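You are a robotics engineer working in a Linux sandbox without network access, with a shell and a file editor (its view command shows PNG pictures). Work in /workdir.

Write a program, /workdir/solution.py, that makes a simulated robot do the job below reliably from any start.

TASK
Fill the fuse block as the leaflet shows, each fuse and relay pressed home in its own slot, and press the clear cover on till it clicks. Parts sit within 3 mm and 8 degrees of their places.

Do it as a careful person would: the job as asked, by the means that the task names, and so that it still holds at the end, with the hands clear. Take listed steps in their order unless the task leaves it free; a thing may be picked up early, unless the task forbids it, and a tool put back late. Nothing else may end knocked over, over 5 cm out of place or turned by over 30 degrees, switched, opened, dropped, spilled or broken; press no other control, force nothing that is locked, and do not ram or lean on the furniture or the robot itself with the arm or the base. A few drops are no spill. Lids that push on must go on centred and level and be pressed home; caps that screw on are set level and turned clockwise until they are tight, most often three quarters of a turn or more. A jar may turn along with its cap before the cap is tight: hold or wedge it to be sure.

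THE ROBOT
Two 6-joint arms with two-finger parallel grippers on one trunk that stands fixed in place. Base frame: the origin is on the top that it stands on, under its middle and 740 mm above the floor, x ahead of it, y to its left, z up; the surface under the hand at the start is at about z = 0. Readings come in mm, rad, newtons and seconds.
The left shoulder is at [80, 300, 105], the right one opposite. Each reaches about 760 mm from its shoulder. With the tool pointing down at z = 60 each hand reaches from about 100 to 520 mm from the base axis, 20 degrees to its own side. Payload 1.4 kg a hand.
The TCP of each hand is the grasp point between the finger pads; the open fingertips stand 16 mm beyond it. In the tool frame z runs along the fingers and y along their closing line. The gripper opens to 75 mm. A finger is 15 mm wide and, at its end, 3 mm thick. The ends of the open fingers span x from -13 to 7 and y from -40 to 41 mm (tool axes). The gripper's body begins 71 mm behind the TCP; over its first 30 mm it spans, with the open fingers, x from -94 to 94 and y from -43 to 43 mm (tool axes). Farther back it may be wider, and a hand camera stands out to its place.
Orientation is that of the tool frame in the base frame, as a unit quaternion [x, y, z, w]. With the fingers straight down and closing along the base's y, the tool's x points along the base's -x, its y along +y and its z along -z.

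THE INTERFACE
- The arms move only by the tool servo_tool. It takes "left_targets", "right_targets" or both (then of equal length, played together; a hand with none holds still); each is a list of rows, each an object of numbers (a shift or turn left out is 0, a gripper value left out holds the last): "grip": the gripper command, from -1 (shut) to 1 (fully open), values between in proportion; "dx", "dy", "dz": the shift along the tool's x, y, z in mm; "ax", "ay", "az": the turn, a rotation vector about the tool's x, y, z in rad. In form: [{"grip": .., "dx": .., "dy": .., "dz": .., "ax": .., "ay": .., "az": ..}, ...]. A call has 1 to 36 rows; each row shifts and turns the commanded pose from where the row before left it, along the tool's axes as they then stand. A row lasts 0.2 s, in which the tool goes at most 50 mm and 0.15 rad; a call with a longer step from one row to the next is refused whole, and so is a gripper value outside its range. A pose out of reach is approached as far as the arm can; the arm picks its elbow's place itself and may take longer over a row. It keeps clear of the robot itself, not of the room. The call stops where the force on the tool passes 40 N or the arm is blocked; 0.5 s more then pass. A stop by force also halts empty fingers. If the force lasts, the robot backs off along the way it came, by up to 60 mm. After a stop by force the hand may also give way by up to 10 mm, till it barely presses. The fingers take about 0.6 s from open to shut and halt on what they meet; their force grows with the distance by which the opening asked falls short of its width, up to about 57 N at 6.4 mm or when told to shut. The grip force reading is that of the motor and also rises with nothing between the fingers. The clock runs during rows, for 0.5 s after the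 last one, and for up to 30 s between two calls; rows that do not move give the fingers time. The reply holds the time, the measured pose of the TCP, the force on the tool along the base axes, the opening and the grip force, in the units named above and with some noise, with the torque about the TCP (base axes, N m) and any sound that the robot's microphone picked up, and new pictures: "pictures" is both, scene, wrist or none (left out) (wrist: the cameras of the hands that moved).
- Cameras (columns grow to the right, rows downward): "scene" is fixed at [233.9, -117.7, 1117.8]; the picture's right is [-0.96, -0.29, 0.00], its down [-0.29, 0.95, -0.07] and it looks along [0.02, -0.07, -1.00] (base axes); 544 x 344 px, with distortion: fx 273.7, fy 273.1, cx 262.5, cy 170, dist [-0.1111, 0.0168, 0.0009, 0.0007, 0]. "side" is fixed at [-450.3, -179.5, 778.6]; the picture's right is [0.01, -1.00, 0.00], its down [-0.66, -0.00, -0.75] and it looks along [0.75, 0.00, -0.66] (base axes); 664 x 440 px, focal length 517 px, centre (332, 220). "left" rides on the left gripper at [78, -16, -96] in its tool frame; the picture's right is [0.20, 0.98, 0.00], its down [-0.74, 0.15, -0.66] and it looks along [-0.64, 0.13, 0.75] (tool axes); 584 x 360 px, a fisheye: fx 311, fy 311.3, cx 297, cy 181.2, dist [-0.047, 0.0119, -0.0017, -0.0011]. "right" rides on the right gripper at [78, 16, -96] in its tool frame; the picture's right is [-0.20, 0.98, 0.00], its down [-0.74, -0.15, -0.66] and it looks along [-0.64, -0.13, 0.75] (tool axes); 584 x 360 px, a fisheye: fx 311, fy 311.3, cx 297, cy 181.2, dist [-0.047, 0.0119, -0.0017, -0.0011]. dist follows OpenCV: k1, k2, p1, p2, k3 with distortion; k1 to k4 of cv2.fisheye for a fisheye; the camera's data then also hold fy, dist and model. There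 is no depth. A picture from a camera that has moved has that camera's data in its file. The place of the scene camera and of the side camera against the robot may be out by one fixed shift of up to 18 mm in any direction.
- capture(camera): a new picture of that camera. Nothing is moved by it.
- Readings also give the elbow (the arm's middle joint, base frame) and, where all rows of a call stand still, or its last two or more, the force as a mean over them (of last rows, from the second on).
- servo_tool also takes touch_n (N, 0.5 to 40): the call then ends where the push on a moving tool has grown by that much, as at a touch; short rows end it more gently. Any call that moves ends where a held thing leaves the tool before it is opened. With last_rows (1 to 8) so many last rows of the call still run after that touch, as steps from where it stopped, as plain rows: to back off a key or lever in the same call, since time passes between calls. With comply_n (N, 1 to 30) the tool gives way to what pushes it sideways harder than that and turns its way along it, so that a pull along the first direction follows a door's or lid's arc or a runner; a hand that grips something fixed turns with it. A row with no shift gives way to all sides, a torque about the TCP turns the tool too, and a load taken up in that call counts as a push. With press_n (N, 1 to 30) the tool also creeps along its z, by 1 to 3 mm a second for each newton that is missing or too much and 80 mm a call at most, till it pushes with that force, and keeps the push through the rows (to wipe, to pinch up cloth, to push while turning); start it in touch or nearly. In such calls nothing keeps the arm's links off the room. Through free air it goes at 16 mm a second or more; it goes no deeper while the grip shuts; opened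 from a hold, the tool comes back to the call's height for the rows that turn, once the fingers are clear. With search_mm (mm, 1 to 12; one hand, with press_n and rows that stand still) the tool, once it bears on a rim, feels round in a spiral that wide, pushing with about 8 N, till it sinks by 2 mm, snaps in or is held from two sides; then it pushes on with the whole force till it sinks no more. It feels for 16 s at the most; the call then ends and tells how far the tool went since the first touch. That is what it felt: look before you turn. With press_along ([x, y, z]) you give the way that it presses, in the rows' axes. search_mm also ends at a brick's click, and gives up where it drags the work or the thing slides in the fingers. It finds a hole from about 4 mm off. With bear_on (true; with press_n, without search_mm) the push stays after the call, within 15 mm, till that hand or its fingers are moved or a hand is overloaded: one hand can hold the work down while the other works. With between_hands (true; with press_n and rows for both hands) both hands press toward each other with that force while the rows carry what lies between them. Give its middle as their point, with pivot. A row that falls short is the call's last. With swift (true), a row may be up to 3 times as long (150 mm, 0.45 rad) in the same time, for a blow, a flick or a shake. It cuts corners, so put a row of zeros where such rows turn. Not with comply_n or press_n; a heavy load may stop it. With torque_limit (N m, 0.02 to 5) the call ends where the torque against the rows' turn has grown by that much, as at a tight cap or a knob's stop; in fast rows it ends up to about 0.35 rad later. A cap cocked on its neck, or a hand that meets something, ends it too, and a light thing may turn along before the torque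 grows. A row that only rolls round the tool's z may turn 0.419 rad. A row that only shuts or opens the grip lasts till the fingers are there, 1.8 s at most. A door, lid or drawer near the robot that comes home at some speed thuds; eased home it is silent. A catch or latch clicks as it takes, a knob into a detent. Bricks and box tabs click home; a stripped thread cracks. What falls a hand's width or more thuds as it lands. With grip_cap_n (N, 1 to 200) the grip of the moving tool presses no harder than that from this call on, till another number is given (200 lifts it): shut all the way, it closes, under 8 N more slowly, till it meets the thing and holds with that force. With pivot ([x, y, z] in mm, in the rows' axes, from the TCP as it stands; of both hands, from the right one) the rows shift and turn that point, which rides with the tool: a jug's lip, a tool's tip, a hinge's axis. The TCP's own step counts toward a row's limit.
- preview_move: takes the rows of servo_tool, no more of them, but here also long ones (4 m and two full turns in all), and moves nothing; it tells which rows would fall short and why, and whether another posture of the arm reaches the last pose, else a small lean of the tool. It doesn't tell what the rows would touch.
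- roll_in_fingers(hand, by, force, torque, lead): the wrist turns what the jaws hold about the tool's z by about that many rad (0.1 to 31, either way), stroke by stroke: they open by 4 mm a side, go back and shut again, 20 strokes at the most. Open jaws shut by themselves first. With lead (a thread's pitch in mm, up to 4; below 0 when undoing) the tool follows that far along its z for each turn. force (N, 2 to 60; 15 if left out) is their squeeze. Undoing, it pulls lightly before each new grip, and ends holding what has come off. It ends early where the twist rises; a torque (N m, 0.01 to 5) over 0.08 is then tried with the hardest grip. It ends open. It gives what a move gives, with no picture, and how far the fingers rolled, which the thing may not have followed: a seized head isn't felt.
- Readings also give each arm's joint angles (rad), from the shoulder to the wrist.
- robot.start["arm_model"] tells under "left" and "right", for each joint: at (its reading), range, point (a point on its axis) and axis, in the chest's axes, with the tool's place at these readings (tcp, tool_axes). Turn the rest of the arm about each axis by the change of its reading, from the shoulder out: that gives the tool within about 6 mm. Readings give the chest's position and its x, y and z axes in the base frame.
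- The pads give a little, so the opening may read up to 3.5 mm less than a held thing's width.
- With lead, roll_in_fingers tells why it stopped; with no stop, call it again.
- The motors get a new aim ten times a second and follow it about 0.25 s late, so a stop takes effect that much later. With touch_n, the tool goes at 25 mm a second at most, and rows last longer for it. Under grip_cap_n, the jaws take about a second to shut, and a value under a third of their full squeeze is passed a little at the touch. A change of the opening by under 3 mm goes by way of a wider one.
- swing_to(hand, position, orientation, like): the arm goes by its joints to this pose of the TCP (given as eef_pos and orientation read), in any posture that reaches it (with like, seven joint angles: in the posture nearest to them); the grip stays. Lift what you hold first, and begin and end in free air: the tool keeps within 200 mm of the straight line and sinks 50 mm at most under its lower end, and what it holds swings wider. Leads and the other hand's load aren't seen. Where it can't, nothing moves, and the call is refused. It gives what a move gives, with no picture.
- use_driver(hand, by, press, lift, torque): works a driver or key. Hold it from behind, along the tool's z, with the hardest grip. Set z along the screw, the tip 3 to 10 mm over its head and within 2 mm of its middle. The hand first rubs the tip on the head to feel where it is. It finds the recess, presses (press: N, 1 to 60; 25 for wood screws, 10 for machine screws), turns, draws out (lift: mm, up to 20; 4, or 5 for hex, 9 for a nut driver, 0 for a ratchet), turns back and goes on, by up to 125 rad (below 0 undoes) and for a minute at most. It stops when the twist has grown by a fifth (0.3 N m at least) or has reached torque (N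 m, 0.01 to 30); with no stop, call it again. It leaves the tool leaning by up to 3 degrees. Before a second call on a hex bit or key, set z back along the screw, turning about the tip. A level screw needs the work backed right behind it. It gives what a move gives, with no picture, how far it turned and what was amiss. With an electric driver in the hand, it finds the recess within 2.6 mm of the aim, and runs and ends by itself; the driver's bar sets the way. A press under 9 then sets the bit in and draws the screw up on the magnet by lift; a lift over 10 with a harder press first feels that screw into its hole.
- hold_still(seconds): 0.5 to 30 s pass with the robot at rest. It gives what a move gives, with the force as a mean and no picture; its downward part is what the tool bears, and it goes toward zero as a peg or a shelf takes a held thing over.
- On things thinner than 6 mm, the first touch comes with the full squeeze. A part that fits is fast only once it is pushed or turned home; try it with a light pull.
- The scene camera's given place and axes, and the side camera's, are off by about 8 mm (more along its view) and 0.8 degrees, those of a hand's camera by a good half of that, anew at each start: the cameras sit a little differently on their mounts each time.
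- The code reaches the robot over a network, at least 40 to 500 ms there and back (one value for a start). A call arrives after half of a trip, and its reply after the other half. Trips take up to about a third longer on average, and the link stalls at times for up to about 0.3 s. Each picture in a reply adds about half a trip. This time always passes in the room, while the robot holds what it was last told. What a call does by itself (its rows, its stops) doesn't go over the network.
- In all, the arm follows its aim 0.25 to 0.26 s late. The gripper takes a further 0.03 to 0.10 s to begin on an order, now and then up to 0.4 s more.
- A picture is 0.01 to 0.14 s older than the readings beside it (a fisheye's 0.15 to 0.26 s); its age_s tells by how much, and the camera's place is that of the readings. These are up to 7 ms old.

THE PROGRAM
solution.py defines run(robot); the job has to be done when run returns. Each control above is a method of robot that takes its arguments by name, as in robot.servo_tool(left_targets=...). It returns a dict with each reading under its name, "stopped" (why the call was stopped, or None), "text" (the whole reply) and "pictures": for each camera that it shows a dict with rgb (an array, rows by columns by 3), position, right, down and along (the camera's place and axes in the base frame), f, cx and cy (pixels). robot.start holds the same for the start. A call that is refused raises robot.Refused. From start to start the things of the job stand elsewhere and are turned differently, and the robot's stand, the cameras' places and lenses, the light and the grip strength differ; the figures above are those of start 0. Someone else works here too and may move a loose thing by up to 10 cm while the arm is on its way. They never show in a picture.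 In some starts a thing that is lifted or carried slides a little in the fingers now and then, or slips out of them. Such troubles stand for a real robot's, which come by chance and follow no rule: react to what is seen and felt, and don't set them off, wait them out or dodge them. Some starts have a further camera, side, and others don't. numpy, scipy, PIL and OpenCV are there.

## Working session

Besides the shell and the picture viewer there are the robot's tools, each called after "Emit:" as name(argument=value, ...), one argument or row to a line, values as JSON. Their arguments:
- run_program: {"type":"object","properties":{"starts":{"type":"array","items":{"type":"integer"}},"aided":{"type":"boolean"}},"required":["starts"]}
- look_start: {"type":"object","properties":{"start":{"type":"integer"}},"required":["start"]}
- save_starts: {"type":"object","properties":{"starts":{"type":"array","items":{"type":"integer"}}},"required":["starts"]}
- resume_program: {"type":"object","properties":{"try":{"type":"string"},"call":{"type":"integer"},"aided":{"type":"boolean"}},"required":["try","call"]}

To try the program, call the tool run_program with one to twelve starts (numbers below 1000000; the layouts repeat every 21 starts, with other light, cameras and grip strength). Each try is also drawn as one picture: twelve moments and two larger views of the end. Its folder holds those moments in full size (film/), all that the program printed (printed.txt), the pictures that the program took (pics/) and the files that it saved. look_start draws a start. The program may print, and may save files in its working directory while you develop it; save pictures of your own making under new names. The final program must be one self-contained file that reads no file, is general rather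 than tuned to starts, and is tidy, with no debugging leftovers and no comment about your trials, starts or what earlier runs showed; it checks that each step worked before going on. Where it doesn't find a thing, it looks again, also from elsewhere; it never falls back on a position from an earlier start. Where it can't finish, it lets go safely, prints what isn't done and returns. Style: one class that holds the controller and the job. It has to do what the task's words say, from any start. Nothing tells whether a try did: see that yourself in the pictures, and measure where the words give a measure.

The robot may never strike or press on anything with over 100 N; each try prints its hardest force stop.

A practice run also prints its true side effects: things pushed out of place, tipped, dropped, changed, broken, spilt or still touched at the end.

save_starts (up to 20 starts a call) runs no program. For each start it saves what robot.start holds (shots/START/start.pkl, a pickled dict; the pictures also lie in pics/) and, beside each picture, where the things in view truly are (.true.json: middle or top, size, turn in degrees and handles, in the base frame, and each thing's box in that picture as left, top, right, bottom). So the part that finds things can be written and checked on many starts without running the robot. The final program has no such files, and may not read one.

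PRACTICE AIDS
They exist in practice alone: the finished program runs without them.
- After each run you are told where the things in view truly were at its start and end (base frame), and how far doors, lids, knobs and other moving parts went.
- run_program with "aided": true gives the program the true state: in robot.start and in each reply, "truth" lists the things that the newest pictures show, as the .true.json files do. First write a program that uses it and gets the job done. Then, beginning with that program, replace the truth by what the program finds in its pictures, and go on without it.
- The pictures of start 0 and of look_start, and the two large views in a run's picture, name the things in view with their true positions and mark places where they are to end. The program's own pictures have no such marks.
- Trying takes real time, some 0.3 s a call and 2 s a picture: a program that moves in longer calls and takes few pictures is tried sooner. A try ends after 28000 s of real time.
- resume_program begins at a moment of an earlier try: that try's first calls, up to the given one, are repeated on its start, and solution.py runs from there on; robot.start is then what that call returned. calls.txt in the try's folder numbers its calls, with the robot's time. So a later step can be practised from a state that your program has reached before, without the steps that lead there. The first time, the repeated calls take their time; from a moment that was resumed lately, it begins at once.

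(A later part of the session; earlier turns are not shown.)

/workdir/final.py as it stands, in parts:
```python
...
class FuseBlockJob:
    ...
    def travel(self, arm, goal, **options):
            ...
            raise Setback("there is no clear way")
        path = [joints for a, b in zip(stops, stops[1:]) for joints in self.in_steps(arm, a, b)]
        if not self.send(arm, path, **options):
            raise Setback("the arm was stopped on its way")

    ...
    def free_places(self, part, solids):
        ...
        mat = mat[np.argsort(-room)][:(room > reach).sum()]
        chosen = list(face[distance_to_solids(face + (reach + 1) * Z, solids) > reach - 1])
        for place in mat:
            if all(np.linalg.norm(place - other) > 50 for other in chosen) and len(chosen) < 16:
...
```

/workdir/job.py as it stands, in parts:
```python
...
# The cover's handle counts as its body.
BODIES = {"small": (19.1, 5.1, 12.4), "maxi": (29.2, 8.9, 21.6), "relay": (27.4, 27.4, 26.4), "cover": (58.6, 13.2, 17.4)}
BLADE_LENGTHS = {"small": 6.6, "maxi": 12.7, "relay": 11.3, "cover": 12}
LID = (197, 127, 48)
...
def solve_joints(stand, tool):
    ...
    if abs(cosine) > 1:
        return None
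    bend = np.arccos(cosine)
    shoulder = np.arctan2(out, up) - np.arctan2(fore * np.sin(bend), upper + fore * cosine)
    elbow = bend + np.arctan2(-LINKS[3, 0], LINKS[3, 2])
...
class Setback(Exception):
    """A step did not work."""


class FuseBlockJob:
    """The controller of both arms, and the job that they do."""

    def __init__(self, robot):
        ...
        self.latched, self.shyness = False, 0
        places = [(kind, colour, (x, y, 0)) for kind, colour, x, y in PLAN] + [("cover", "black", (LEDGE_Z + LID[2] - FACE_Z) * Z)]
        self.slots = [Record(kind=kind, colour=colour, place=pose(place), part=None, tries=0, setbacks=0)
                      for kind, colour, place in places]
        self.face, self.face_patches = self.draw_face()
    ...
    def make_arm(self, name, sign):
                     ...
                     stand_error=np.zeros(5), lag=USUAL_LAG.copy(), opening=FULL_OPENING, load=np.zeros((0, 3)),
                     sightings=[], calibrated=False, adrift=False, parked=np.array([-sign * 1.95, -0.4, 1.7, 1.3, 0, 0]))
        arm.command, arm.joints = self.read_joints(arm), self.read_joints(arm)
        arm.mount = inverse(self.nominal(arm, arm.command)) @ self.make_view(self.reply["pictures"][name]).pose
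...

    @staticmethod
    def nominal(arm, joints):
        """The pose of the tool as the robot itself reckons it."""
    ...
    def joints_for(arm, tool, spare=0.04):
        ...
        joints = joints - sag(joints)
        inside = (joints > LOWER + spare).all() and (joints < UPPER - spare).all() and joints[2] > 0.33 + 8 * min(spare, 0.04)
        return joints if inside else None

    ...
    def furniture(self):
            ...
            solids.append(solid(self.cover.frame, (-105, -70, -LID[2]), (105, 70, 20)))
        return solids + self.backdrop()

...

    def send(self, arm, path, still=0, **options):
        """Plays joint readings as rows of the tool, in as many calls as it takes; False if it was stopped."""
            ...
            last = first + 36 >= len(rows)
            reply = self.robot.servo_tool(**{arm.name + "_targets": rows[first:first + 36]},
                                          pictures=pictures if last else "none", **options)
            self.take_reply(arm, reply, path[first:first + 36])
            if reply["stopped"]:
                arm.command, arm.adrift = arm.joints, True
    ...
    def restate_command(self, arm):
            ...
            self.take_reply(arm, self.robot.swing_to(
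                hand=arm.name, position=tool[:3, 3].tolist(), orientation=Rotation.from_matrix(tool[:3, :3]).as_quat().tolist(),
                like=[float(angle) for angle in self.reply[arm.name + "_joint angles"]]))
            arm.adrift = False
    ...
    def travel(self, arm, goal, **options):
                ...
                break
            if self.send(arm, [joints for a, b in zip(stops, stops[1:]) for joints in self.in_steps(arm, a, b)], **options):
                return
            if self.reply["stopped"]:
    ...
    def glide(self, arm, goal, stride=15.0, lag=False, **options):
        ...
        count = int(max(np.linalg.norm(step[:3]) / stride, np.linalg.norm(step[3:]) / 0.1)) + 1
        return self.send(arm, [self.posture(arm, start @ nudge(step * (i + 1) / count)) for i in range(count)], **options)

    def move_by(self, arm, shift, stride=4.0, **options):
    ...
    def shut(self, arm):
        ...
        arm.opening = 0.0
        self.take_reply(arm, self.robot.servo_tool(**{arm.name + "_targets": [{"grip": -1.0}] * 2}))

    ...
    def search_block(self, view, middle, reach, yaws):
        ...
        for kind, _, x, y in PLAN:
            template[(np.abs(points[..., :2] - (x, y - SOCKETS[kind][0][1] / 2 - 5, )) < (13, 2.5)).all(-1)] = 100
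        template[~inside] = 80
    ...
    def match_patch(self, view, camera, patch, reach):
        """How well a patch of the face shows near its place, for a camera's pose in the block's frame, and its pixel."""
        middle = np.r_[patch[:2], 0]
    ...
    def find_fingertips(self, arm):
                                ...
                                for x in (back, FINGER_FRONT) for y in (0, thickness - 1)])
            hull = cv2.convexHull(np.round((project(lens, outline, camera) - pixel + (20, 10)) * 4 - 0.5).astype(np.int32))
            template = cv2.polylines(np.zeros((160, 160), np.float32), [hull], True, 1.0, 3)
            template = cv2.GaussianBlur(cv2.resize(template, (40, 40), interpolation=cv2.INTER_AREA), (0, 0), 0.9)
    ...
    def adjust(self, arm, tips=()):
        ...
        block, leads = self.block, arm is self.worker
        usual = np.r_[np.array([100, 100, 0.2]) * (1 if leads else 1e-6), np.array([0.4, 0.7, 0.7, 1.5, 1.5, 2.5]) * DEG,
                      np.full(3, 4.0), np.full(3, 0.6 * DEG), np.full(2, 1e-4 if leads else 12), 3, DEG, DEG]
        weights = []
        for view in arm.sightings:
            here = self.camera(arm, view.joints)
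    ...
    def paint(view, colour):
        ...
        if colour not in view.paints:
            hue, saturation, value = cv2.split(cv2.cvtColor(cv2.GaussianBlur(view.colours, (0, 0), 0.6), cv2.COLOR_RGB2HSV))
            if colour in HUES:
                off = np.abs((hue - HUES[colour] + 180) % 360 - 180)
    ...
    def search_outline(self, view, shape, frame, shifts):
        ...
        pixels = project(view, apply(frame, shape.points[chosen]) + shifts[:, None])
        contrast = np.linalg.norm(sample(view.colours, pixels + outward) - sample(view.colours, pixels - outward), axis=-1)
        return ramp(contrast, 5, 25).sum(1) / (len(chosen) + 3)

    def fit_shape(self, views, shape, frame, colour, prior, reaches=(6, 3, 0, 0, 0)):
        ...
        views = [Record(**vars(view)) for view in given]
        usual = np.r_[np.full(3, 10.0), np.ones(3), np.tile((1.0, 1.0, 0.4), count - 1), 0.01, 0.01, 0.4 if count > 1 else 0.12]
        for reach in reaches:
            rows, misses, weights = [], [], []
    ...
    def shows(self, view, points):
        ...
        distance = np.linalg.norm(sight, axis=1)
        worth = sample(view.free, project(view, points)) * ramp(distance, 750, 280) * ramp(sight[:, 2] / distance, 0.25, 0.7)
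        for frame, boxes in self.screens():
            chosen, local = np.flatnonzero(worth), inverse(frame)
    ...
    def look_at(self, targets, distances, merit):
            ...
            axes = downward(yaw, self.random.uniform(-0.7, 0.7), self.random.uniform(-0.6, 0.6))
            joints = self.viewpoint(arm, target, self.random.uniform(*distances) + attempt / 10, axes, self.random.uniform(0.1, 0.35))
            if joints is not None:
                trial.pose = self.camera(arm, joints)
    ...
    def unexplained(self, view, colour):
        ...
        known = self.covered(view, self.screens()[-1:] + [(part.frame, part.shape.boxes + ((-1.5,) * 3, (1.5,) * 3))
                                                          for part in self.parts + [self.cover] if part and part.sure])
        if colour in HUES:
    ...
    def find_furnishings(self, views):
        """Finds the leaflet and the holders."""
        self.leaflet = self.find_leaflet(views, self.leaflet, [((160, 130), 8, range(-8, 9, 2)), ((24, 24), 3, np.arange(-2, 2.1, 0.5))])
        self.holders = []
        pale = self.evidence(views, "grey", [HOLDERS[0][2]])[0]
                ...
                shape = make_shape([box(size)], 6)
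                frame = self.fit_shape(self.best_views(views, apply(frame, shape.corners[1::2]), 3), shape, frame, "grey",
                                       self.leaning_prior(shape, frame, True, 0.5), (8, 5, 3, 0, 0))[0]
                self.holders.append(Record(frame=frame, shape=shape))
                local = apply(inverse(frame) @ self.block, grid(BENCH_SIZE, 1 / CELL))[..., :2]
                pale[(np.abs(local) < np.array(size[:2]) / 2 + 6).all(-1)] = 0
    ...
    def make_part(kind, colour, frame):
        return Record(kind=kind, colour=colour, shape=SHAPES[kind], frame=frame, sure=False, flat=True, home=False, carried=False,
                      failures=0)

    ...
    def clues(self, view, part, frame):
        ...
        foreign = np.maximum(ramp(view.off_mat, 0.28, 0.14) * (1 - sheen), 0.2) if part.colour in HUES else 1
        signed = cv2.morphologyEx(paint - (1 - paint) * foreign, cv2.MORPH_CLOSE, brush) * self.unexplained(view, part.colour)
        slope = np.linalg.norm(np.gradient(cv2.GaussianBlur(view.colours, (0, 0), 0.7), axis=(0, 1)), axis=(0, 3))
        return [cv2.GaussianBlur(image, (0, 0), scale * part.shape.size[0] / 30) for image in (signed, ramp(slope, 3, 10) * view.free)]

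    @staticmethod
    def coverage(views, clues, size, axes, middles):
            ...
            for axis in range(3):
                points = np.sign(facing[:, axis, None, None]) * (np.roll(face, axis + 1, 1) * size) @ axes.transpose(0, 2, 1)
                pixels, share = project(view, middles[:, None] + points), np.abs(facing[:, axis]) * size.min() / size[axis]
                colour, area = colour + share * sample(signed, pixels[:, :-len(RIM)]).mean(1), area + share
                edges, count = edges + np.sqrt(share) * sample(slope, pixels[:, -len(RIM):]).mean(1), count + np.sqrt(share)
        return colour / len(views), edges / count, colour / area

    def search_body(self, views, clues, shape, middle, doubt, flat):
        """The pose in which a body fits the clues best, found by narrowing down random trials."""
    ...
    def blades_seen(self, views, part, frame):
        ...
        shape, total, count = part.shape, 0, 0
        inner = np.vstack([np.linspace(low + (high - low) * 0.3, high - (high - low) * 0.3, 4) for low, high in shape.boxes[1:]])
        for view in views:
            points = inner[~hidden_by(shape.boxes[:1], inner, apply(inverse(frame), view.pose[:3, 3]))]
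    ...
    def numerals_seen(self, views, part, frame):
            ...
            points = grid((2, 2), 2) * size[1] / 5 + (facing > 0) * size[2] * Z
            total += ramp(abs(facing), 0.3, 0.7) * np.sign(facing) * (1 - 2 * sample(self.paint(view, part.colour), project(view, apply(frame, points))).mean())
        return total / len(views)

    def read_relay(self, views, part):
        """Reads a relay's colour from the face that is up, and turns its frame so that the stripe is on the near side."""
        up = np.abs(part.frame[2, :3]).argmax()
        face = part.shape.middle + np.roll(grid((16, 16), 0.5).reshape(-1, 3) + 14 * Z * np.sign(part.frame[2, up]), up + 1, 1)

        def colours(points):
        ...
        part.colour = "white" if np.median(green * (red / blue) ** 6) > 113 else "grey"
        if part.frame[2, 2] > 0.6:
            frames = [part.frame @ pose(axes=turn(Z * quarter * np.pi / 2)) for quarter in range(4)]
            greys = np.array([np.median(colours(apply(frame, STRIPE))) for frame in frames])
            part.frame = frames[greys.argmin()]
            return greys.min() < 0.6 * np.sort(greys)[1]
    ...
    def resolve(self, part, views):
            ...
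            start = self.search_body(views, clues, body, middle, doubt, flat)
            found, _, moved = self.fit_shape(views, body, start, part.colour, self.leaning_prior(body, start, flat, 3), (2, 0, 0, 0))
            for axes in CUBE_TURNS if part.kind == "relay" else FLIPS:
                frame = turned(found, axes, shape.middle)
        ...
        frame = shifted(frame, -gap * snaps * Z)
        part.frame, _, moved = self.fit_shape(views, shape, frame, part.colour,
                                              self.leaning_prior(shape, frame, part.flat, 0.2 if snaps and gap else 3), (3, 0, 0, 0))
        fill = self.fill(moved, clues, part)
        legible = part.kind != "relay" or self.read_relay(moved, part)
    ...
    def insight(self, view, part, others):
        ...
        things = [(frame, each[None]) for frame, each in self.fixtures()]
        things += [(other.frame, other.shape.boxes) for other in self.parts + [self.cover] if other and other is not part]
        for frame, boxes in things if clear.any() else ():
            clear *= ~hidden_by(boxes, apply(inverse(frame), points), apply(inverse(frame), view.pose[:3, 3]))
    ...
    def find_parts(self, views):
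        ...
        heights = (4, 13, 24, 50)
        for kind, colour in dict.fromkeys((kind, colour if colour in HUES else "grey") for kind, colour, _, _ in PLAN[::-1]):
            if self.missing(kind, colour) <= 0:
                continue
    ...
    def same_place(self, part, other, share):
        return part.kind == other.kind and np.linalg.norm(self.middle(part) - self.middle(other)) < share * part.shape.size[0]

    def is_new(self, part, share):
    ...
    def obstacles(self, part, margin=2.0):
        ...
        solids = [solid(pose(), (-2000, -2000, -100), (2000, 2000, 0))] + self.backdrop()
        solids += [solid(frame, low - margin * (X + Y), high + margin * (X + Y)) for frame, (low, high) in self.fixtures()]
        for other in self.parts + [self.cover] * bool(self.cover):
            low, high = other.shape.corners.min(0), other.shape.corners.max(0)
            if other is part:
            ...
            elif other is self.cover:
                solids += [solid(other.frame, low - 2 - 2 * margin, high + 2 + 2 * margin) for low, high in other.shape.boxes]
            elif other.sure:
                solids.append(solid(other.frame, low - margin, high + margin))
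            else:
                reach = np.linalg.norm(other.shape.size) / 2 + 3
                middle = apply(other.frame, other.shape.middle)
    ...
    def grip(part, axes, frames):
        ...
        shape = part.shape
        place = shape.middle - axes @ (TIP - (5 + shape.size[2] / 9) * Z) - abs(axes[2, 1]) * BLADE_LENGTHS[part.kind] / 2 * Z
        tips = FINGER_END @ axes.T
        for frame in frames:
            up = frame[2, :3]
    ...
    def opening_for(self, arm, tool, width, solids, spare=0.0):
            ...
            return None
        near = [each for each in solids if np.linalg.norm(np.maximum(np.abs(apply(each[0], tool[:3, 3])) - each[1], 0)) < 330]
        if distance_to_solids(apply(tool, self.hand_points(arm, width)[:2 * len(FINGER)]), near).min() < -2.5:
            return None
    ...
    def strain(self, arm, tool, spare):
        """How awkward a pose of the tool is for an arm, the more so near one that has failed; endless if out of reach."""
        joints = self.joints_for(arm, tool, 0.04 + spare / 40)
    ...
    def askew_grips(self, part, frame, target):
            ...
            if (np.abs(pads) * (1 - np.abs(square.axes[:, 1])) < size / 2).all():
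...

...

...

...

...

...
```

```bash
cd /workdir; cp -r src src_049; cd tmp; cat > p1.py <<'EOF'
from sub import *
A,B,C,E,F,P,G,H,J='a_head b_motion c_calib e_fit f_find f_parts g_plan h_hand y_job'.split()
sub(A,'''"relay": (27.4, 27.4, 26.4), "cover": (58.6''','''"relay": (27.4, 27.4, 26.4),
          "cover": (58.6''')
sub(A,'''    """A step did not work."""
''','''    """A step did not work."""


TROUBLES = (Setback, ValueError, cv2.error)  # the last two come from a fit that a poor picture leaves without data
''')
sub(B,'''        places = [(kind, colour, (x, y, 0)) for kind, colour, x, y in PLAN] + [("cover", "black", (LEDGE_Z + LID[2] - FACE_Z) * Z)]
''','''        places = [(kind, colour, (x, y, 0)) for kind, colour, x, y in PLAN]
        places.append(("cover", "black", (LEDGE_Z + LID[2] - FACE_Z) * Z))
''')
sub(B,'adrift=False, parked=','adrift=False,\n                     parked=')
sub(B,'''        inside = (joints > LOWER + spare).all() and (joints < UPPER - spare).all() and joints[2] > 0.33 + 8 * min(spare, 0.04)
        return joints if inside else None''','''        inside = (joints > LOWER + spare).all() and (joints < UPPER - spare).all()
        return joints if inside and joints[2] > 0.33 + 8 * min(spare, 0.04) else None''')
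sub(B,'''                hand=arm.name, position=tool[:3, 3].tolist(), orientation=''','''                hand=arm.name, position=tool[:3, 3].tolist(),
                orientation=''')
sub(B,'''            if self.send(arm, [joints for a, b in zip(stops, stops[1:]) for joints in self.in_steps(arm, a, b)], **options):
''','''            path = [joints for a, b in zip(stops, stops[1:]) for joints in self.in_steps(arm, a, b)]
            if self.send(arm, path, **options):
''')
sub(B,'''        return self.send(arm, [self.posture(arm, start @ nudge(step * (i + 1) / count)) for i in range(count)], **options)
''','''        path = [self.posture(arm, start @ nudge(step * (i + 1) / count)) for i in range(count)]
        return self.send(arm, path, **options)
''')
sub(B,'''    def send(self, arm, path, still=0, **options):''','''    def servo(self, arm, rows, path=(), **options):
        """Plays rows that lead along a path, and takes in the reply."""
        try:
            self.take_reply(arm, self.robot.servo_tool(**{arm.name + "_targets": rows}, **options), path)
        except self.robot.Refused as refusal:
            arm.command, arm.adrift = arm.joints, True
            raise Setback("the robot refused a move") from refusal
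        return self.reply

    def send(self, arm, path, still=0, **options):''')
sub(B,'''            reply = self.robot.servo_tool(**{arm.name + "_targets": rows[first:first + 36]},
                                          pictures=pictures if last else "none", **options)
            self.take_reply(arm, reply, path[first:first + 36])
''','''            reply = self.servo(arm, rows[first:first + 36], path[first:first + 36],
                               pictures=pictures if last else "none", **options)
''')
sub(B,'''        self.take_reply(arm, self.robot.servo_tool(**{arm.name + "_targets": [{"grip": -1.0}] * 2}))''','''        self.servo(arm, [{"grip": -1.0}] * 2)''')
sub(C,'''"""How well a patch of the face shows near its place, for a camera's pose in the block's frame, and its pixel."""''','''"""How well a patch of the face shows near its place, and at which pixel; camera is in the block's frame."""''')
sub(C,'''            hull = cv2.convexHull(np.round((project(lens, outline, camera) - pixel + (20, 10)) * 4 - 0.5).astype(np.int32))
''','''            spots = (project(lens, outline, camera) - pixel + (20, 10)) * 4 - 0.5
            hull = cv2.convexHull(np.round(spots).astype(np.int32))
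''')
sub(C,'''(1 if leads else 1e-6), np.array([0.4, 0.7, 0.7, 1.5, 1.5, 2.5]) * DEG,
                      np.full(3, 4.0), np.full(3, 0.6 * DEG), np.full''','''(1 if leads else 1e-6),
                      np.array([0.4, 0.7, 0.7, 1.5, 1.5, 2.5]) * DEG,
                      np.full(3, 4.0), np.full(3, 0.6 * DEG),
                      np.full''')
sub(C,'''y - SOCKETS[kind][0][1] / 2 - 5, ))''','''y - SOCKETS[kind][0][1] / 2 - 5))''')
sub(E,'''            hue, saturation, value = cv2.split(cv2.cvtColor(cv2.GaussianBlur(view.colours, (0, 0), 0.6), cv2.COLOR_RGB2HSV))
''','''            smooth = cv2.GaussianBlur(view.colours, (0, 0), 0.6)
            hue, saturation, value = cv2.split(cv2.cvtColor(smooth, cv2.COLOR_RGB2HSV))
''')
sub(E,'''        contrast = np.linalg.norm(sample(view.colours, pixels + outward) - sample(view.colours, pixels - outward), axis=-1)
        return ramp(contrast, 5, 25)''','''        contrast = sample(view.colours, pixels + outward) - sample(view.colours, pixels - outward)
        return ramp(np.linalg.norm(contrast, axis=-1), 5, 25)''')
sub(E,'''np.tile((1.0, 1.0, 0.4), count - 1), 0.01''','''np.tile((1.0, 1.0, 0.4), count - 1),
                      0.01''')
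sub(F,'''        worth = sample(view.free, project(view, points)) * ramp(distance, 750, 280) * ramp(sight[:, 2] / distance, 0.25, 0.7)
''','''        worth = ramp(distance, 750, 280) * ramp(sight[:, 2] / distance, 0.25, 0.7)
        worth *= sample(view.free, project(view, points))
''')
sub(F,'''            joints = self.viewpoint(arm, target, self.random.uniform(*distances) + attempt / 10, axes, self.random.uniform(0.1, 0.35))
''','''            distance = self.random.uniform(*distances) + attempt / 10
            joints = self.viewpoint(arm, target, distance, axes, self.random.uniform(0.1, 0.35))
''')
sub(F,'''range(-8, 9, 2)), ((24, 24), 3''','''range(-8, 9, 2)),
                                                               ((24, 24), 3''')
sub(F,'''                frame = self.fit_shape(self.best_views(views, apply(frame, shape.corners[1::2]), 3), shape, frame, "grey",
                                       self.leaning_prior(shape, frame, True, 0.5), (8, 5, 3, 0, 0))[0]
''','''                frame = self.fit_shape(self.best_views(views, apply(frame, shape.corners[1::2]), 3), shape, frame,
                                       "grey", self.leaning_prior(shape, frame, True, 0.5), (8, 5, 3, 0, 0))[0]
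''')
sub(F,'''frame=frame, sure=False, flat=True, home=False, carried=False,
                      failures=0)''','''frame=frame,
                      sure=False, flat=True, home=False, carried=False, failures=0)''')
sub(P,'''        signed = cv2.morphologyEx(paint - (1 - paint) * foreign, cv2.MORPH_CLOSE, brush) * self.unexplained(view, part.colour)
''','''        signed = cv2.morphologyEx(paint - (1 - paint) * foreign, cv2.MORPH_CLOSE, brush)
''')
sub(P,'''        return [cv2.GaussianBlur(image, (0, 0), scale * part.shape.size[0] / 30) for image in (signed, ramp(slope, 3, 10) * view.free)]
''','''        images = signed * self.unexplained(view, part.colour), ramp(slope, 3, 10) * view.free
        return [cv2.GaussianBlur(image, (0, 0), scale * part.shape.size[0] / 30) for image in images]
''')
between(P,'                points = np.sign(facing[:, axis, None, None])','        return colour / len(views)','''                points = np.sign(facing[:, axis, None, None]) * (np.roll(face, axis + 1, 1) * size)
                pixels = project(view, middles[:, None] + points @ axes.transpose(0, 2, 1))
                share = np.abs(facing[:, axis]) * size.min() / size[axis]
                colour = colour + share * sample(signed, pixels[:, :-len(RIM)]).mean(1)
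                edges = edges + np.sqrt(share) * sample(slope, pixels[:, -len(RIM):]).mean(1)
                area, count = area + share, count + np.sqrt(share)
''')
sub(P,'''high - (high - low) * 0.3, 4) for low''','''high - (high - low) * 0.3, 4)
                           for low''')
sub(P,'''            total += ramp(abs(facing), 0.3, 0.7) * np.sign(facing) * (1 - 2 * sample(self.paint(view, part.colour), project(view, apply(frame, points))).mean())
''','''            plain = sample(self.paint(view, part.colour), project(view, apply(frame, points))).mean()
            total += ramp(abs(facing), 0.3, 0.7) * np.sign(facing) * (1 - 2 * plain)
''')
sub(P,'''"""Reads a relay's colour from the face that is up, and turns its frame so that the stripe is on the near side."""''','''"""Reads a relay's colour from the face that is up, and turns its frame by its stripe; False if that is faint."""''')
sub(P,'''        face = part.shape.middle + np.roll(grid((16, 16), 0.5).reshape(-1, 3) + 14 * Z * np.sign(part.frame[2, up]), up + 1, 1)
''','''        face = grid((16, 16), 0.5).reshape(-1, 3) + 14 * Z * np.sign(part.frame[2, up])
        face = part.shape.middle + np.roll(face, up + 1, 1)
''')
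sub(P,'''            found, _, moved = self.fit_shape(views, body, start, part.colour, self.leaning_prior(body, start, flat, 3), (2, 0, 0, 0))
''','''            prior = self.leaning_prior(body, start, flat, 3)
            found, _, moved = self.fit_shape(views, body, start, part.colour, prior, (2, 0, 0, 0))
''')
sub(P,'''        part.frame, _, moved = self.fit_shape(views, shape, frame, part.colour,
                                              self.leaning_prior(shape, frame, part.flat, 0.2 if snaps and gap else 3), (3, 0, 0, 0))
''','''        prior = self.leaning_prior(shape, frame, part.flat, 0.2 if snaps and gap else 3)
        part.frame, _, moved = self.fit_shape(views, shape, frame, part.colour, prior, (3, 0, 0, 0))
''')
sub(P,'''        things += [(other.frame, other.shape.boxes) for other in self.parts + [self.cover] if other and other is not part]
''','''        things += [(other.frame, other.shape.boxes) for other in self.known() if other is not part]
''')
sub(P,'''        for kind, colour in dict.fromkeys((kind, colour if colour in HUES else "grey") for kind, colour, _, _ in PLAN[::-1]):
''','''        sorts = [(kind, colour if colour in HUES else "grey") for kind, colour, _, _ in PLAN[::-1]]
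        for kind, colour in dict.fromkeys(sorts):
''')
sub(P,'''        return part.kind == other.kind and np.linalg.norm(self.middle(part) - self.middle(other)) < share * part.shape.size[0]
''','''        apart = np.linalg.norm(self.middle(part) - self.middle(other))
        return part.kind == other.kind and apart < share * part.shape.size[0]
''')
sub(P,'''    @staticmethod
    def middle(part):''','''    def known(self):
        """The fuses, the relays and the cover, as far as they have been found."""
        return self.parts + [self.cover] * bool(self.cover)

    @staticmethod
    def middle(part):''')
sub(F,'''for part in self.parts + [self.cover] if part and part.sure])''','''for part in self.known() if part.sure])''')
sub(G,'''for other in self.parts + [self.cover] * bool(self.cover):''','''for other in self.known():''')
sub(G,'''        solids += [solid(frame, low - margin * (X + Y), high + margin * (X + Y)) for frame, (low, high) in self.fixtures()]
''','''        solids += [solid(frame, low - margin * (X + Y), high + margin * (X + Y))
                   for frame, (low, high) in self.fixtures()]
''')
sub(G,'''high + 2 + 2 * margin) for low''','''high + 2 + 2 * margin)
                           for low''')
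between(G,'                reach = np.linalg.norm(other.shape.size) / 2 + 3','        return solids','''                reach, height = np.linalg.norm(other.shape.size) + 6, np.ptp(other.shape.corners[:, 2])
                solids.append(solid(pose(self.middle(other) * (1, 1, 0)), *box((reach, reach, height))))
''')
sub(G,'''        place = shape.middle - axes @ (TIP - (5 + shape.size[2] / 9) * Z) - abs(axes[2, 1]) * BLADE_LENGTHS[part.kind] / 2 * Z
''','''        place = shape.middle - axes @ (TIP - (5 + shape.size[2] / 9) * Z)
        place = place - abs(axes[2, 1]) * BLADE_LENGTHS[part.kind] / 2 * Z
''')
sub(G,'''        near = [each for each in solids if np.linalg.norm(np.maximum(np.abs(apply(each[0], tool[:3, 3])) - each[1], 0)) < 330]
''','''        near = [(to_box, half) for to_box, half in solids
                if np.linalg.norm(np.maximum(np.abs(apply(to_box, tool[:3, 3])) - half, 0)) < 330]
''')
sub(G,'''"""How awkward a pose of the tool is for an arm, the more so near one that has failed; endless if out of reach."""''','''"""How awkward a tool's pose is for an arm, the more so near one that has failed; endless if out of reach."""''')
sub(G,'''                span = 2 * np.abs(apply(inverse(pick), part.shape.corners[:8 if part is self.cover else None])[:, 1]).max()
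''','''                between = part.shape.corners[:8] if part is self.cover else part.shape.corners
                span = 2 * np.abs(apply(inverse(pick), between)[:, 1]).max()
''')
between(G,'        face = apply(self.block, [(x, 33, 0)','        room = np.minimum(distance','''        face = apply(self.block, [(x, 33, 0) for x in (0, -35, 35, -70, 70)])[:None if part.colour in HUES else 0]
        mat = apply(self.block, grid((900, 600), 1 / 30).reshape(-1, 3)) * (1, 1, 0)
        local, out = apply(inverse(self.block), mat)[:, :2], np.linalg.norm((mat - self.worker.base)[:, :2], axis=1)
        inside = (local > BENCH_LOW + 60 + reach).all(1) & (local < BENCH_HIGH - 60 - reach).all(1)
        ahead = (mat[:, 0] > 65 + reach) & (np.hypot(*mat.T[:2]) > 115 + reach)
        mat = mat[inside & ahead & (out > 165 + reach) & (out < 375 + reach)]
''')
between(G,'                frames = [self.resting(part.shape, turn(Z * yaw) @ level, place)','        return None\n\n    def slots_for','''                stages = [Record(frame=self.resting(part.shape, turn(Z * yaw) @ level, place), slot=None)
                          for yaw in np.arange(0, 360, 15) * DEG]
                stages = [stage for stage in stages if place[2] > 1
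                          or distance_to_solids(apply(stage.frame, part.shape.points), solids[1:]).min() > 8]
                firsts = list(filter(None, (self.find_move(grips, [stage], solids) for stage in stages)))
                costs = [first.cost + onward_cost(first, 4) for first in firsts]
                if min(costs, default=np.inf) < np.inf:
                    return firsts[np.argmin(costs)]
                moves += firsts
            if moves:
                moves.sort(key=lambda move: move.cost)
                return next((move for move in moves if onward_cost(move, 0) < np.inf), moves[0])
''')
sub(G,'''        level = levelled(part.frame[:3, :3])
        for (ways''','''        def onward_cost(move, spare):
            onward = slot and self.move_onward(part, move.target.frame, slot, places, solids, spare)
            return onward.cost if onward else np.inf

        level = levelled(part.frame[:3, :3])
        for (ways''')
sub(G,'''        return slots if part.frame[2, 2] > 0.6 else [max(slots, key=lambda each: self.room_to_lean(part, each, solids))]
''','''        if part.frame[2, 2] > 0.6:
            return slots
        return [max(slots, key=lambda each: self.room_to_lean(part, each, solids))]
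''')
sub(H,'''        return shifted(tool, np.clip(top + 20 - self.lowest(tool, FINGER_END), 35, 45) * (Z - tool[:3, 2] * (0.8, 0.8, 0)))
''','''        height = np.clip(top + 20 - self.lowest(tool, FINGER_END), 35, 45)
        return shifted(tool, height * (Z - tool[:3, 2] * (0.8, 0.8, 0)))
''')
sub(H,'''        middle = apply(self.tool(arm) @ part.hold, part.shape.middle)
        part.frame = self.resting(part.shape, levelled(frame[:3, :3]), np.r_[middle[:2], self.lowest(frame, part.shape.corners)])
        part.flat = True
''','''        place = np.r_[apply(self.tool(arm) @ part.hold, part.shape.middle)[:2], self.lowest(frame, part.shape.corners)]
        part.frame, part.flat = self.resting(part.shape, levelled(frame[:3, :3]), place), True
''')
sub(H,'''"""Stands a part lightly on its slot and, once it sinks, presses it in with some forces; else tries just beside."""''','''"""Stands a part lightly on its slot and, once it sinks, presses it in with the forces; else tries beside."""''')
sub(H,'''            return apply(inverse(block) @ self.tool(arm) @ part.hold, part.foot[0]) - apply(slot, part.foot[0] + length * Z)
''','''            foot = part.foot[0]
            return apply(inverse(block) @ self.tool(arm) @ part.hold, foot) - apply(slot, foot + length * Z)
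''')
sub(H,'''                self.push(arm, start, point, [1.5 * side * way - 2 * Z for way in block[:3, 1::-1].T for side in (1, -1)] + [-2 * Z])
''','''                wiggle = [1.5 * side * way - 2 * Z for way in block[:3, 1::-1].T for side in (1, -1)]
                self.push(arm, start, point, wiggle + [-2 * Z])
''')
sub(H,'''        tools = [tool for tool in tools if all(''','''        tools = [tool for tool in tools
                 if all(''')
sub(J,'''"""The loose part that is best for a slot; with none known, or one in doubt, the arms look over the table in turn."""''','''"""The loose part that is best for a slot; if none is known, or it is in doubt, the arms search in turn."""''')
sub(J,'''for part in self.parts + [self.cover] if part and part.kind == slot.kind''','''for part in self.known() if part.kind == slot.kind''')
sub(J,'''for other in self.parts + [self.cover] if other and other is not part and not other.home]''','''for other in self.known() if other is not part and not other.home]''')
sub(J,'''other.shape.boxes])[0] for other in others]''','''other.shape.boxes])[0]
                for other in others]''')
sub(J,'''for each in self.slots + [slot] if each.kind == slot.kind and not each.part}''','''for each in self.slots + [slot]
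                 if each.kind == slot.kind and not each.part}''')
between(J,'        tops = [apply(slot.part.frame','        for slot, top in zip(slots, tops)','''        tops = [apply(part.frame, grid(part.shape.size[:2] * 0.6, 1).reshape(-1, 3) + part.shape.size[2] * Z)
                for part in (slot.part for slot in slots)]
        middle, spots = self.block[:3, 3], np.array([top.mean(0) for top in tops])
        view = self.look_at([middle], (190, 240),
                            lambda trial: self.shows(trial, spots).min() * unit(trial.pose[:3, 3] - middle)[2] ** 4)
''')
s=open('../src/y_job.py').read().replace('except Setback as setback','except TROUBLES as setback'); open('../src/y_job.py','w').write(s)
EOF
python3 p1.py; cd ..; sh build.sh; python3 tmp/lint.py job.py; python3 tmp/final.py; grep -n '.\{121,\}' final.py | cut -c1-170; grep -n "self.parts + \[self.cover\]" job.py; grep -n "patches" final.py; python3 tmp/lint.py final.py
```

```text
1378:        """Reads a relay's colour from the face that is up, and turns its frame by its stripe; False if that is faint."""
1288:        return self.parts + [self.cover] * bool(self.cover)
364:        self.face, self.face_patches = self.draw_face()
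734:        """The block's face as its sockets are printed, and the patches of it that can be matched."""
736:        face, patches = np.full(points.shape[:2], 22, np.float32), []
749:            patches.append((x, y + 1.5, width + 6, depth + 3))
751:        return cv2.GaussianBlur(face, (0, 0), 1.5), patches
764:        self.face_patches += [(x + dx, y - SOCKETS[kind][0][1] / 2 - 4.7, 15, 9)
812:            for patch in self.face_patches:
827:        view.patches = len(points)
917:            if not self.sight_block(view, block, (7, 7, 3, 1.5), 30) or view.patches < len(self.face_patches) / 3:
1207:    def find_patches(self, evidence, size, gap, count, least):
1240:                 for score, frame in self.find_patches(level, size[:2], 8, 2, 0.4)]
1268:            for _, frame in self.find_patches(pale, size[:2], 2, 1, 0.55):
1475:                 for score, frame in self.find_patches(level, (side, side), 14, 6, 0.22)]
```

```bash
cd /workdir/tmp; cat > p1.py <<'EOF'
from sub import *
sub('g_plan','[:None if part.colour in HUES else 0]','')
sub('g_plan','''        chosen = list(face[distance_to_solids(face + (reach + 1) * Z, solids) > reach - 1])
''','''        free = distance_to_solids(face + (reach + 1) * Z, solids) > reach - 1
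        chosen = list(face[free]) if part.colour in HUES else []
''')
sub('f_parts','''"""Reads a relay's colour from the face that is up, and turns its frame by its stripe; False if that is faint."""''','''"""Reads a relay's colour from its upper face, and turns its frame by its stripe; False if that is faint."""''')
EOF
python3 p1.py; cd ..; sh build.sh; python3 tmp/final.py; cp final.py solution.py; grep -n '.\{121,\}' final.py; cd tmp; export OMP_NUM_THREADS=1; cp plan_after.txt plan_before.txt; timeout 550 python3 t_plan2.py $(seq 0 20) > plan_after.txt 2>&1; diff <(sed 's/ [0-9]*$//' plan_before.txt) <(sed 's/ [0-9]*$//' plan_after.txt)
```

```text
(no output)
```

Emit:
run_program(
  starts=[1000,1001,1002,1003,1004,1005],
)

```text
start 1000: the program ran to its end; ended at 1287 s after 627 calls; force stops 0; side effects: none; picture: runs/050_start1000/film.png
truly, at the start (base frame, mm): red small fuse middle [463.0, -100.0, 10.0], turned -76.0 degrees; blue small fuse middle [520.0, -119.0, 10.0], turned -35.0 degrees; yellow small fuse middle [142.0, -134.0, 10.0], turned -104.0 degrees; blue small fuse middle [357.0, -15.0, 10.0], turned -167.0 degrees; red small fuse middle [165.0, 69.0, 10.0], turned -77.0 degrees; green maxi fuse middle [325.0, -52.0, 5.0], turned -143.0 degrees; orange maxi fuse middle [168.0, -191.0, 5.0], turned -17.0 degrees; green maxi fuse middle [431.0, -52.0, 5.0], turned 147.0 degrees; white cube relay middle [566.0, -322.0, 19.0], turned -41.0 degrees; grey cube relay middle [314.0, -341.0, 19.0], turned -37.0 degrees; grey cube relay middle [228.0, -308.0, 19.0], turned -126.0 degrees; clear fuse cover middle [709.0, -348.0, 33.0], turned -142.0 degrees; relay holder middle [534.0, -442.0, 9.0], turned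 -45.0 degrees; fuse holder middle [180.0, -32.0, 9.0], turned -45.0 degrees; leaflet middle [593.0, -1.0, 133.0], turned -45.0 degrees
truly, at the end (base frame, mm): red small fuse middle [296.0, -199.0, 47.0], turned -45.0 degrees; blue small fuse middle [321.0, -224.0, 47.0], turned -45.0 degrees; yellow small fuse middle [346.0, -248.0, 47.0], turned -45.0 degrees; blue small fuse middle [370.0, -273.0, 47.0], turned 135.0 degrees; red small fuse middle [395.0, -298.0, 47.0], turned 135.0 degrees; green maxi fuse middle [409.0, -267.0, 49.0], turned 135.0 degrees; orange maxi fuse middle [368.0, -226.0, 48.0], turned 135.0 degrees; green maxi fuse middle [327.0, -185.0, 49.0], turned 135.0 degrees; white cube relay middle [359.0, -153.0, 52.0], turned -46.0 degrees; grey cube relay middle [400.0, -194.0, 52.0], turned -45.0 degrees; grey cube relay middle [441.0, -235.0, 52.0], turned -45.0 degrees; clear fuse cover middle [375.0, -219.0, 66.0], turned 135.0 degrees
orange maxi: the hand was stopped above it
black cover: it does not lie as thought
black cover: it does not lie as thought
black cover: the fingers did not close on it squarely
black cover: it does not lie as thought
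black cover: the fingers did not close on it squarely
All parts are home and the cover is on.

start 1001: the program ran to its end; ended at 1086 s after 539 calls; force stops 0; side effects: none; picture: runs/050_start1001/film.png
truly, at the start (base frame, mm): red small fuse middle [197.0, 552.0, 10.0], turned 154.0 degrees; blue small fuse middle [184.0, 324.0, 10.0], turned -174.0 degrees; yellow small fuse middle [425.0, 344.0, 10.0], turned 104.0 degrees; blue small fuse middle [429.0, 507.0, 10.0], turned -42.0 degrees; red small fuse middle [176.0, 483.0, 10.0], turned -166.0 degrees; green maxi fuse middle [164.0, 279.0, 5.0], turned -13.0 degrees; orange maxi fuse middle [264.0, 708.0, 5.0], turned -147.0 degrees; green maxi fuse middle [444.0, 659.0, 5.0], turned 44.0 degrees; white cube relay middle [287.0, -148.0, 19.0], turned -40.0 degrees; grey cube relay middle [157.0, -3.0, 19.0], turned 69.0 degrees; grey cube relay middle [440.0, 231.0, 19.0], turned -130.0 degrees; clear fuse cover middle [537.0, -16.0, 33.0], turned -65.0 degrees; leaflet middle [625.0, 361.0, 133.0], turned -89.0 degrees; fuse holder middle [305.0, 550.0, 9.0], turned -90.0 degrees; relay holder middle [265.0, 10.0, 9.0], turned -90.0 degrees
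truly, at the end (base frame, mm): red small fuse middle [269.0, 350.0, 47.0], turned 90.0 degrees; blue small fuse middle [269.0, 315.0, 48.0], turned 90.0 degrees; yellow small fuse middle [269.0, 280.0, 47.0], turned 90.0 degrees; blue small fuse middle [269.0, 245.0, 47.0], turned -90.0 degrees; red small fuse middle [269.0, 210.0, 47.0], turned 90.0 degrees; green maxi fuse middle [300.0, 222.0, 48.0], turned 90.0 degrees; orange maxi fuse middle [300.0, 280.0, 48.0], turned 90.0 degrees; green maxi fuse middle [300.0, 338.0, 48.0], turned 90.0 degrees; white cube relay middle [345.0, 338.0, 52.0], turned -91.0 degrees; grey cube relay middle [345.0, 280.0, 52.0], turned -90.0 degrees; grey cube relay middle [345.0, 222.0, 52.0], turned -90.0 degrees; clear fuse cover middle [310.0, 280.0, 66.0], turned -90.0 degrees; fuse holder middle [305.0, 550.0, 9.0], turned -90.0 degrees; thermostat box middle [-390.0, -560.0, 20.0], turned 180.0 degrees
orange maxi: it does not lie as thought
green maxi: the hand was stopped above it
green maxi: the arm was stopped on its way
black cover: it is not between the fingers
All parts are home and the cover is on.

start 1002: the program ran to its end; ended at 1067 s after 528 calls; force stops 0; side effects: none; picture: runs/050_start1002/film.png
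truly, at the start (base frame, mm): red small fuse middle [135.0, -153.0, 10.0], turned 95.0 degrees; blue small fuse middle [198.0, 45.0, 10.0], turned 92.0 degrees; yellow small fuse middle [88.0, 47.0, 10.0], turned -161.0 degrees; blue small fuse middle [284.0, -27.0, 10.0], turned 114.0 degrees; red small fuse middle [324.0, -306.0, 3.0], turned -102.0 degrees; green maxi fuse middle [498.0, -162.0, 5.0], turned 99.0 degrees; orange maxi fuse middle [239.0, -142.0, 7.0], turned 26.0 degrees; green maxi fuse middle [203.0, -285.0, 5.0], turned 63.0 degrees; white cube relay middle [256.0, -428.0, 19.0], turned -138.0 degrees; grey cube relay middle [503.0, -607.0, 19.0], turned 21.0 degrees; grey cube relay middle [506.0, -290.0, 19.0], turned 136.0 degrees; clear fuse cover middle [735.0, -361.0, 33.0], turned -179.0 degrees; relay holder middle [534.0, -442.0, 9.0], turned -45.0 degrees; leaflet middle [575.0, -15.0, 133.0], turned -43.0 degrees; fuse holder middle [180.0, -32.0, 9.0], turned -45.0 degrees
truly, at the end (base frame, mm): red small fuse middle [296.0, -199.0, 47.0], turned 135.0 degrees; blue small fuse middle [321.0, -223.0, 47.0], turned 135.0 degrees; yellow small fuse middle [346.0, -248.0, 48.0], turned 135.0 degrees; blue small fuse middle [370.0, -273.0, 47.0], turned 135.0 degrees; green maxi fuse middle [327.0, -185.0, 48.0], turned 135.0 degrees; orange maxi fuse middle [368.0, -226.0, 49.0], turned 135.0 degrees; green maxi fuse middle [409.0, -267.0, 48.0], turned 135.0 degrees; white cube relay middle [359.0, -153.0, 52.0], turned -44.0 degrees; grey cube relay middle [399.0, -195.0, 53.0], turned -45.0 degrees; grey cube relay middle [441.0, -235.0, 52.0], turned -44.0 degrees; clear fuse cover middle [375.0, -219.0, 66.0], turned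 135.0 degrees
black cover: it does not lie as thought
black cover: it does not lie as thought
All parts are home and the cover is on.

start 1003: the program ran to its end; ended at 1105 s after 493 calls; force stops 1, the hardest at 40 N; side effects: none; picture: runs/050_start1003/film.png
truly, at the start (base frame, mm): red small fuse middle [195.0, 179.0, 10.0], turned -2.0 degrees; blue small fuse middle [459.0, 20.0, 10.0], turned 124.0 degrees; yellow small fuse middle [205.0, -126.0, 10.0], turned 91.0 degrees; blue small fuse middle [176.0, 17.0, 10.0], turned -167.0 degrees; red small fuse middle [403.0, -137.0, 10.0], turned -149.0 degrees; green maxi fuse middle [486.0, 153.0, 5.0], turned -66.0 degrees; orange maxi fuse middle [411.0, 208.0, 5.0], turned 51.0 degrees; green maxi fuse middle [285.0, 25.0, 9.0], turned -35.0 degrees; white cube relay middle [202.0, -349.0, 19.0], turned 86.0 degrees; grey cube relay middle [184.0, -53.0, 19.0], turned -129.0 degrees; grey cube relay middle [382.0, -299.0, 19.0], turned -156.0 degrees; clear fuse cover middle [538.0, -466.0, 33.0], turned -173.0 degrees; relay holder middle [265.0, -390.0, 9.0], turned -90.0 degrees; fuse holder middle [305.0, 150.0, 9.0], turned -90.0 degrees; leaflet middle [596.0, -122.0, 133.0], turned -85.0 degrees
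truly, at the end (base frame, mm): red small fuse middle [269.0, -50.0, 47.0], turned -90.0 degrees; blue small fuse middle [269.0, -85.0, 47.0], turned 90.0 degrees; yellow small fuse middle [269.0, -120.0, 47.0], turned 90.0 degrees; blue small fuse middle [269.0, -155.0, 47.0], turned 90.0 degrees; red small fuse middle [269.0, -190.0, 47.0], turned -90.0 degrees; green maxi fuse middle [300.0, -178.0, 48.0], turned -90.0 degrees; orange maxi fuse middle [300.0, -120.0, 48.0], turned 90.0 degrees; green maxi fuse middle [300.0, -62.0, 49.0], turned 90.0 degrees; white cube relay middle [345.0, -62.0, 52.0], turned -90.0 degrees; grey cube relay middle [345.0, -178.0, 52.0], turned -90.0 degrees; grey cube relay middle [345.0, -120.0, 52.0], turned -90.0 degrees; clear fuse cover middle [310.0, -120.0, 66.0], turned -90.0 degrees; relay holder middle [265.0, -390.0, 9.0], turned -90.0 degrees
green maxi: it does not lie as thought
green maxi: it does not lie as thought
orange maxi: it does not lie as thought
All parts are home and the cover is on.

start 1004: the program ran to its end; ended at 1069 s after 467 calls; force stops 0; side effects: none; picture: runs/050_start1004/film.png
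truly, at the start (base frame, mm): red small fuse middle [257.0, 66.0, 10.0], turned 48.0 degrees; blue small fuse middle [407.0, -122.0, 10.0], turned -154.0 degrees; yellow small fuse middle [103.0, -40.0, 10.0], turned -51.0 degrees; blue small fuse middle [288.0, 42.0, 10.0], turned -175.0 degrees; red small fuse middle [428.0, -70.0, 10.0], turned -25.0 degrees; green maxi fuse middle [146.0, -64.0, 23.0], turned 133.0 degrees; orange maxi fuse middle [264.0, -270.0, 5.0], turned -23.0 degrees; green maxi fuse middle [175.0, 100.0, 5.0], turned -75.0 degrees; white cube relay middle [349.0, -503.0, 19.0], turned 173.0 degrees; grey cube relay middle [515.0, -305.0, 19.0], turned 36.0 degrees; grey cube relay middle [337.0, -404.0, 19.0], turned 104.0 degrees; clear fuse cover middle [681.0, -370.0, 33.0], turned -60.0 degrees; relay holder middle [534.0, -442.0, 9.0], turned -45.0 degrees; leaflet middle [519.0, 29.0, 133.0], turned -46.0 degrees; fuse holder middle [180.0, -32.0, 9.0], turned -45.0 degrees
truly, at the end (base frame, mm): red small fuse middle [395.0, -298.0, 47.0], turned -45.0 degrees; blue small fuse middle [321.0, -224.0, 47.0], turned -45.0 degrees; yellow small fuse middle [346.0, -248.0, 48.0], turned -45.0 degrees; blue small fuse middle [371.0, -273.0, 47.0], turned 135.0 degrees; red small fuse middle [296.0, -199.0, 47.0], turned -45.0 degrees; green maxi fuse middle [327.0, -185.0, 49.0], turned 135.0 degrees; orange maxi fuse middle [367.0, -226.0, 48.0], turned 135.0 degrees; green maxi fuse middle [409.0, -267.0, 48.0], turned 135.0 degrees; white cube relay middle [358.0, -154.0, 52.0], turned -46.0 degrees; grey cube relay middle [441.0, -236.0, 52.0], turned -45.0 degrees; grey cube relay middle [400.0, -195.0, 52.0], turned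 -45.0 degrees; clear fuse cover middle [375.0, -219.0, 66.0], turned 135.0 degrees
orange maxi: it does not lie as thought
All parts are home and the cover is on.

start 1005: the program ran to its end; ended at 1124 s after 473 calls; force stops 1, the hardest at 40 N; side effects: none; picture: runs/050_start1005/film.png
truly, at the start (base frame, mm): red small fuse middle [421.0, -19.0, 10.0], turned 45.0 degrees; blue small fuse middle [165.0, 9.0, 10.0], turned -48.0 degrees; yellow small fuse middle [224.0, -179.0, 10.0], turned -135.0 degrees; blue small fuse middle [181.0, -74.0, 10.0], turned 111.0 degrees; red small fuse middle [432.0, -138.0, 10.0], turned 143.0 degrees; green maxi fuse middle [481.0, -168.0, 5.0], turned 25.0 degrees; orange maxi fuse middle [444.0, -77.0, 5.0], turned -67.0 degrees; green maxi fuse middle [335.0, -73.0, 8.0], turned -156.0 degrees; white cube relay middle [354.0, -661.0, 19.0], turned 145.0 degrees; grey cube relay middle [434.0, -233.0, 19.0], turned -172.0 degrees; grey cube relay middle [194.0, -308.0, 19.0], turned 61.0 degrees; clear fuse cover middle [517.0, -567.0, 33.0], turned 10.0 degrees; leaflet middle [621.0, -205.0, 133.0], turned -89.0 degrees; relay holder middle [265.0, -490.0, 9.0], turned -90.0 degrees; fuse holder middle [305.0, 50.0, 9.0], turned -90.0 degrees
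truly, at the end (base frame, mm): red small fuse middle [269.0, -150.0, 48.0], turned 90.0 degrees; blue small fuse middle [269.0, -185.0, 47.0], turned -90.0 degrees; yellow small fuse middle [269.0, -220.0, 47.0], turned 90.0 degrees; blue small fuse middle [269.0, -255.0, 47.0], turned 90.0 degrees; red small fuse middle [269.0, -290.0, 47.0], turned 90.0 degrees; green maxi fuse middle [300.0, -162.0, 48.0], turned 90.0 degrees; orange maxi fuse middle [300.0, -220.0, 48.0], turned 90.0 degrees; green maxi fuse middle [300.0, -278.0, 49.0], turned 90.0 degrees; white cube relay middle [345.0, -162.0, 52.0], turned -90.0 degrees; grey cube relay middle [345.0, -220.0, 52.0], turned -90.0 degrees; grey cube relay middle [345.0, -278.0, 52.0], turned -90.0 degrees; clear fuse cover middle [310.0, -220.0, 66.0], turned 90.0 degrees; relay holder middle [265.0, -490.0, 9.0], turned -90.0 degrees
All parts are home and the cover is on.
```

```bash
cd /workdir; cat > tmp/ends.py <<'EOF'
import sys,glob,cv2,numpy as np
rows=[]
for d in sys.argv[2:]:
    f=sorted(glob.glob(d+'/film/*.png')); a,b=cv2.imread(f[0]),cv2.imread(f[-1])
    a,b=(cv2.resize(x,(480,300),interpolation=cv2.INTER_AREA) for x in (a,b)); cv2.putText(a,d.split('start')[-1],(4,20),0,.7,(0,255,255),2)
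    rows.append(np.hstack([a,b]))
if len(rows)%2: rows.append(rows[0]*0)
cv2.imwrite(sys.argv[1],np.vstack([np.hstack(rows[i:i+2]) for i in range(0,len(rows),2)]))
print(cv2.imread(f[0]).shape)
EOF
python3 tmp/ends.py tmp/ends050.png runs/050_start100*
```

```text
(400, 640, 3)
```

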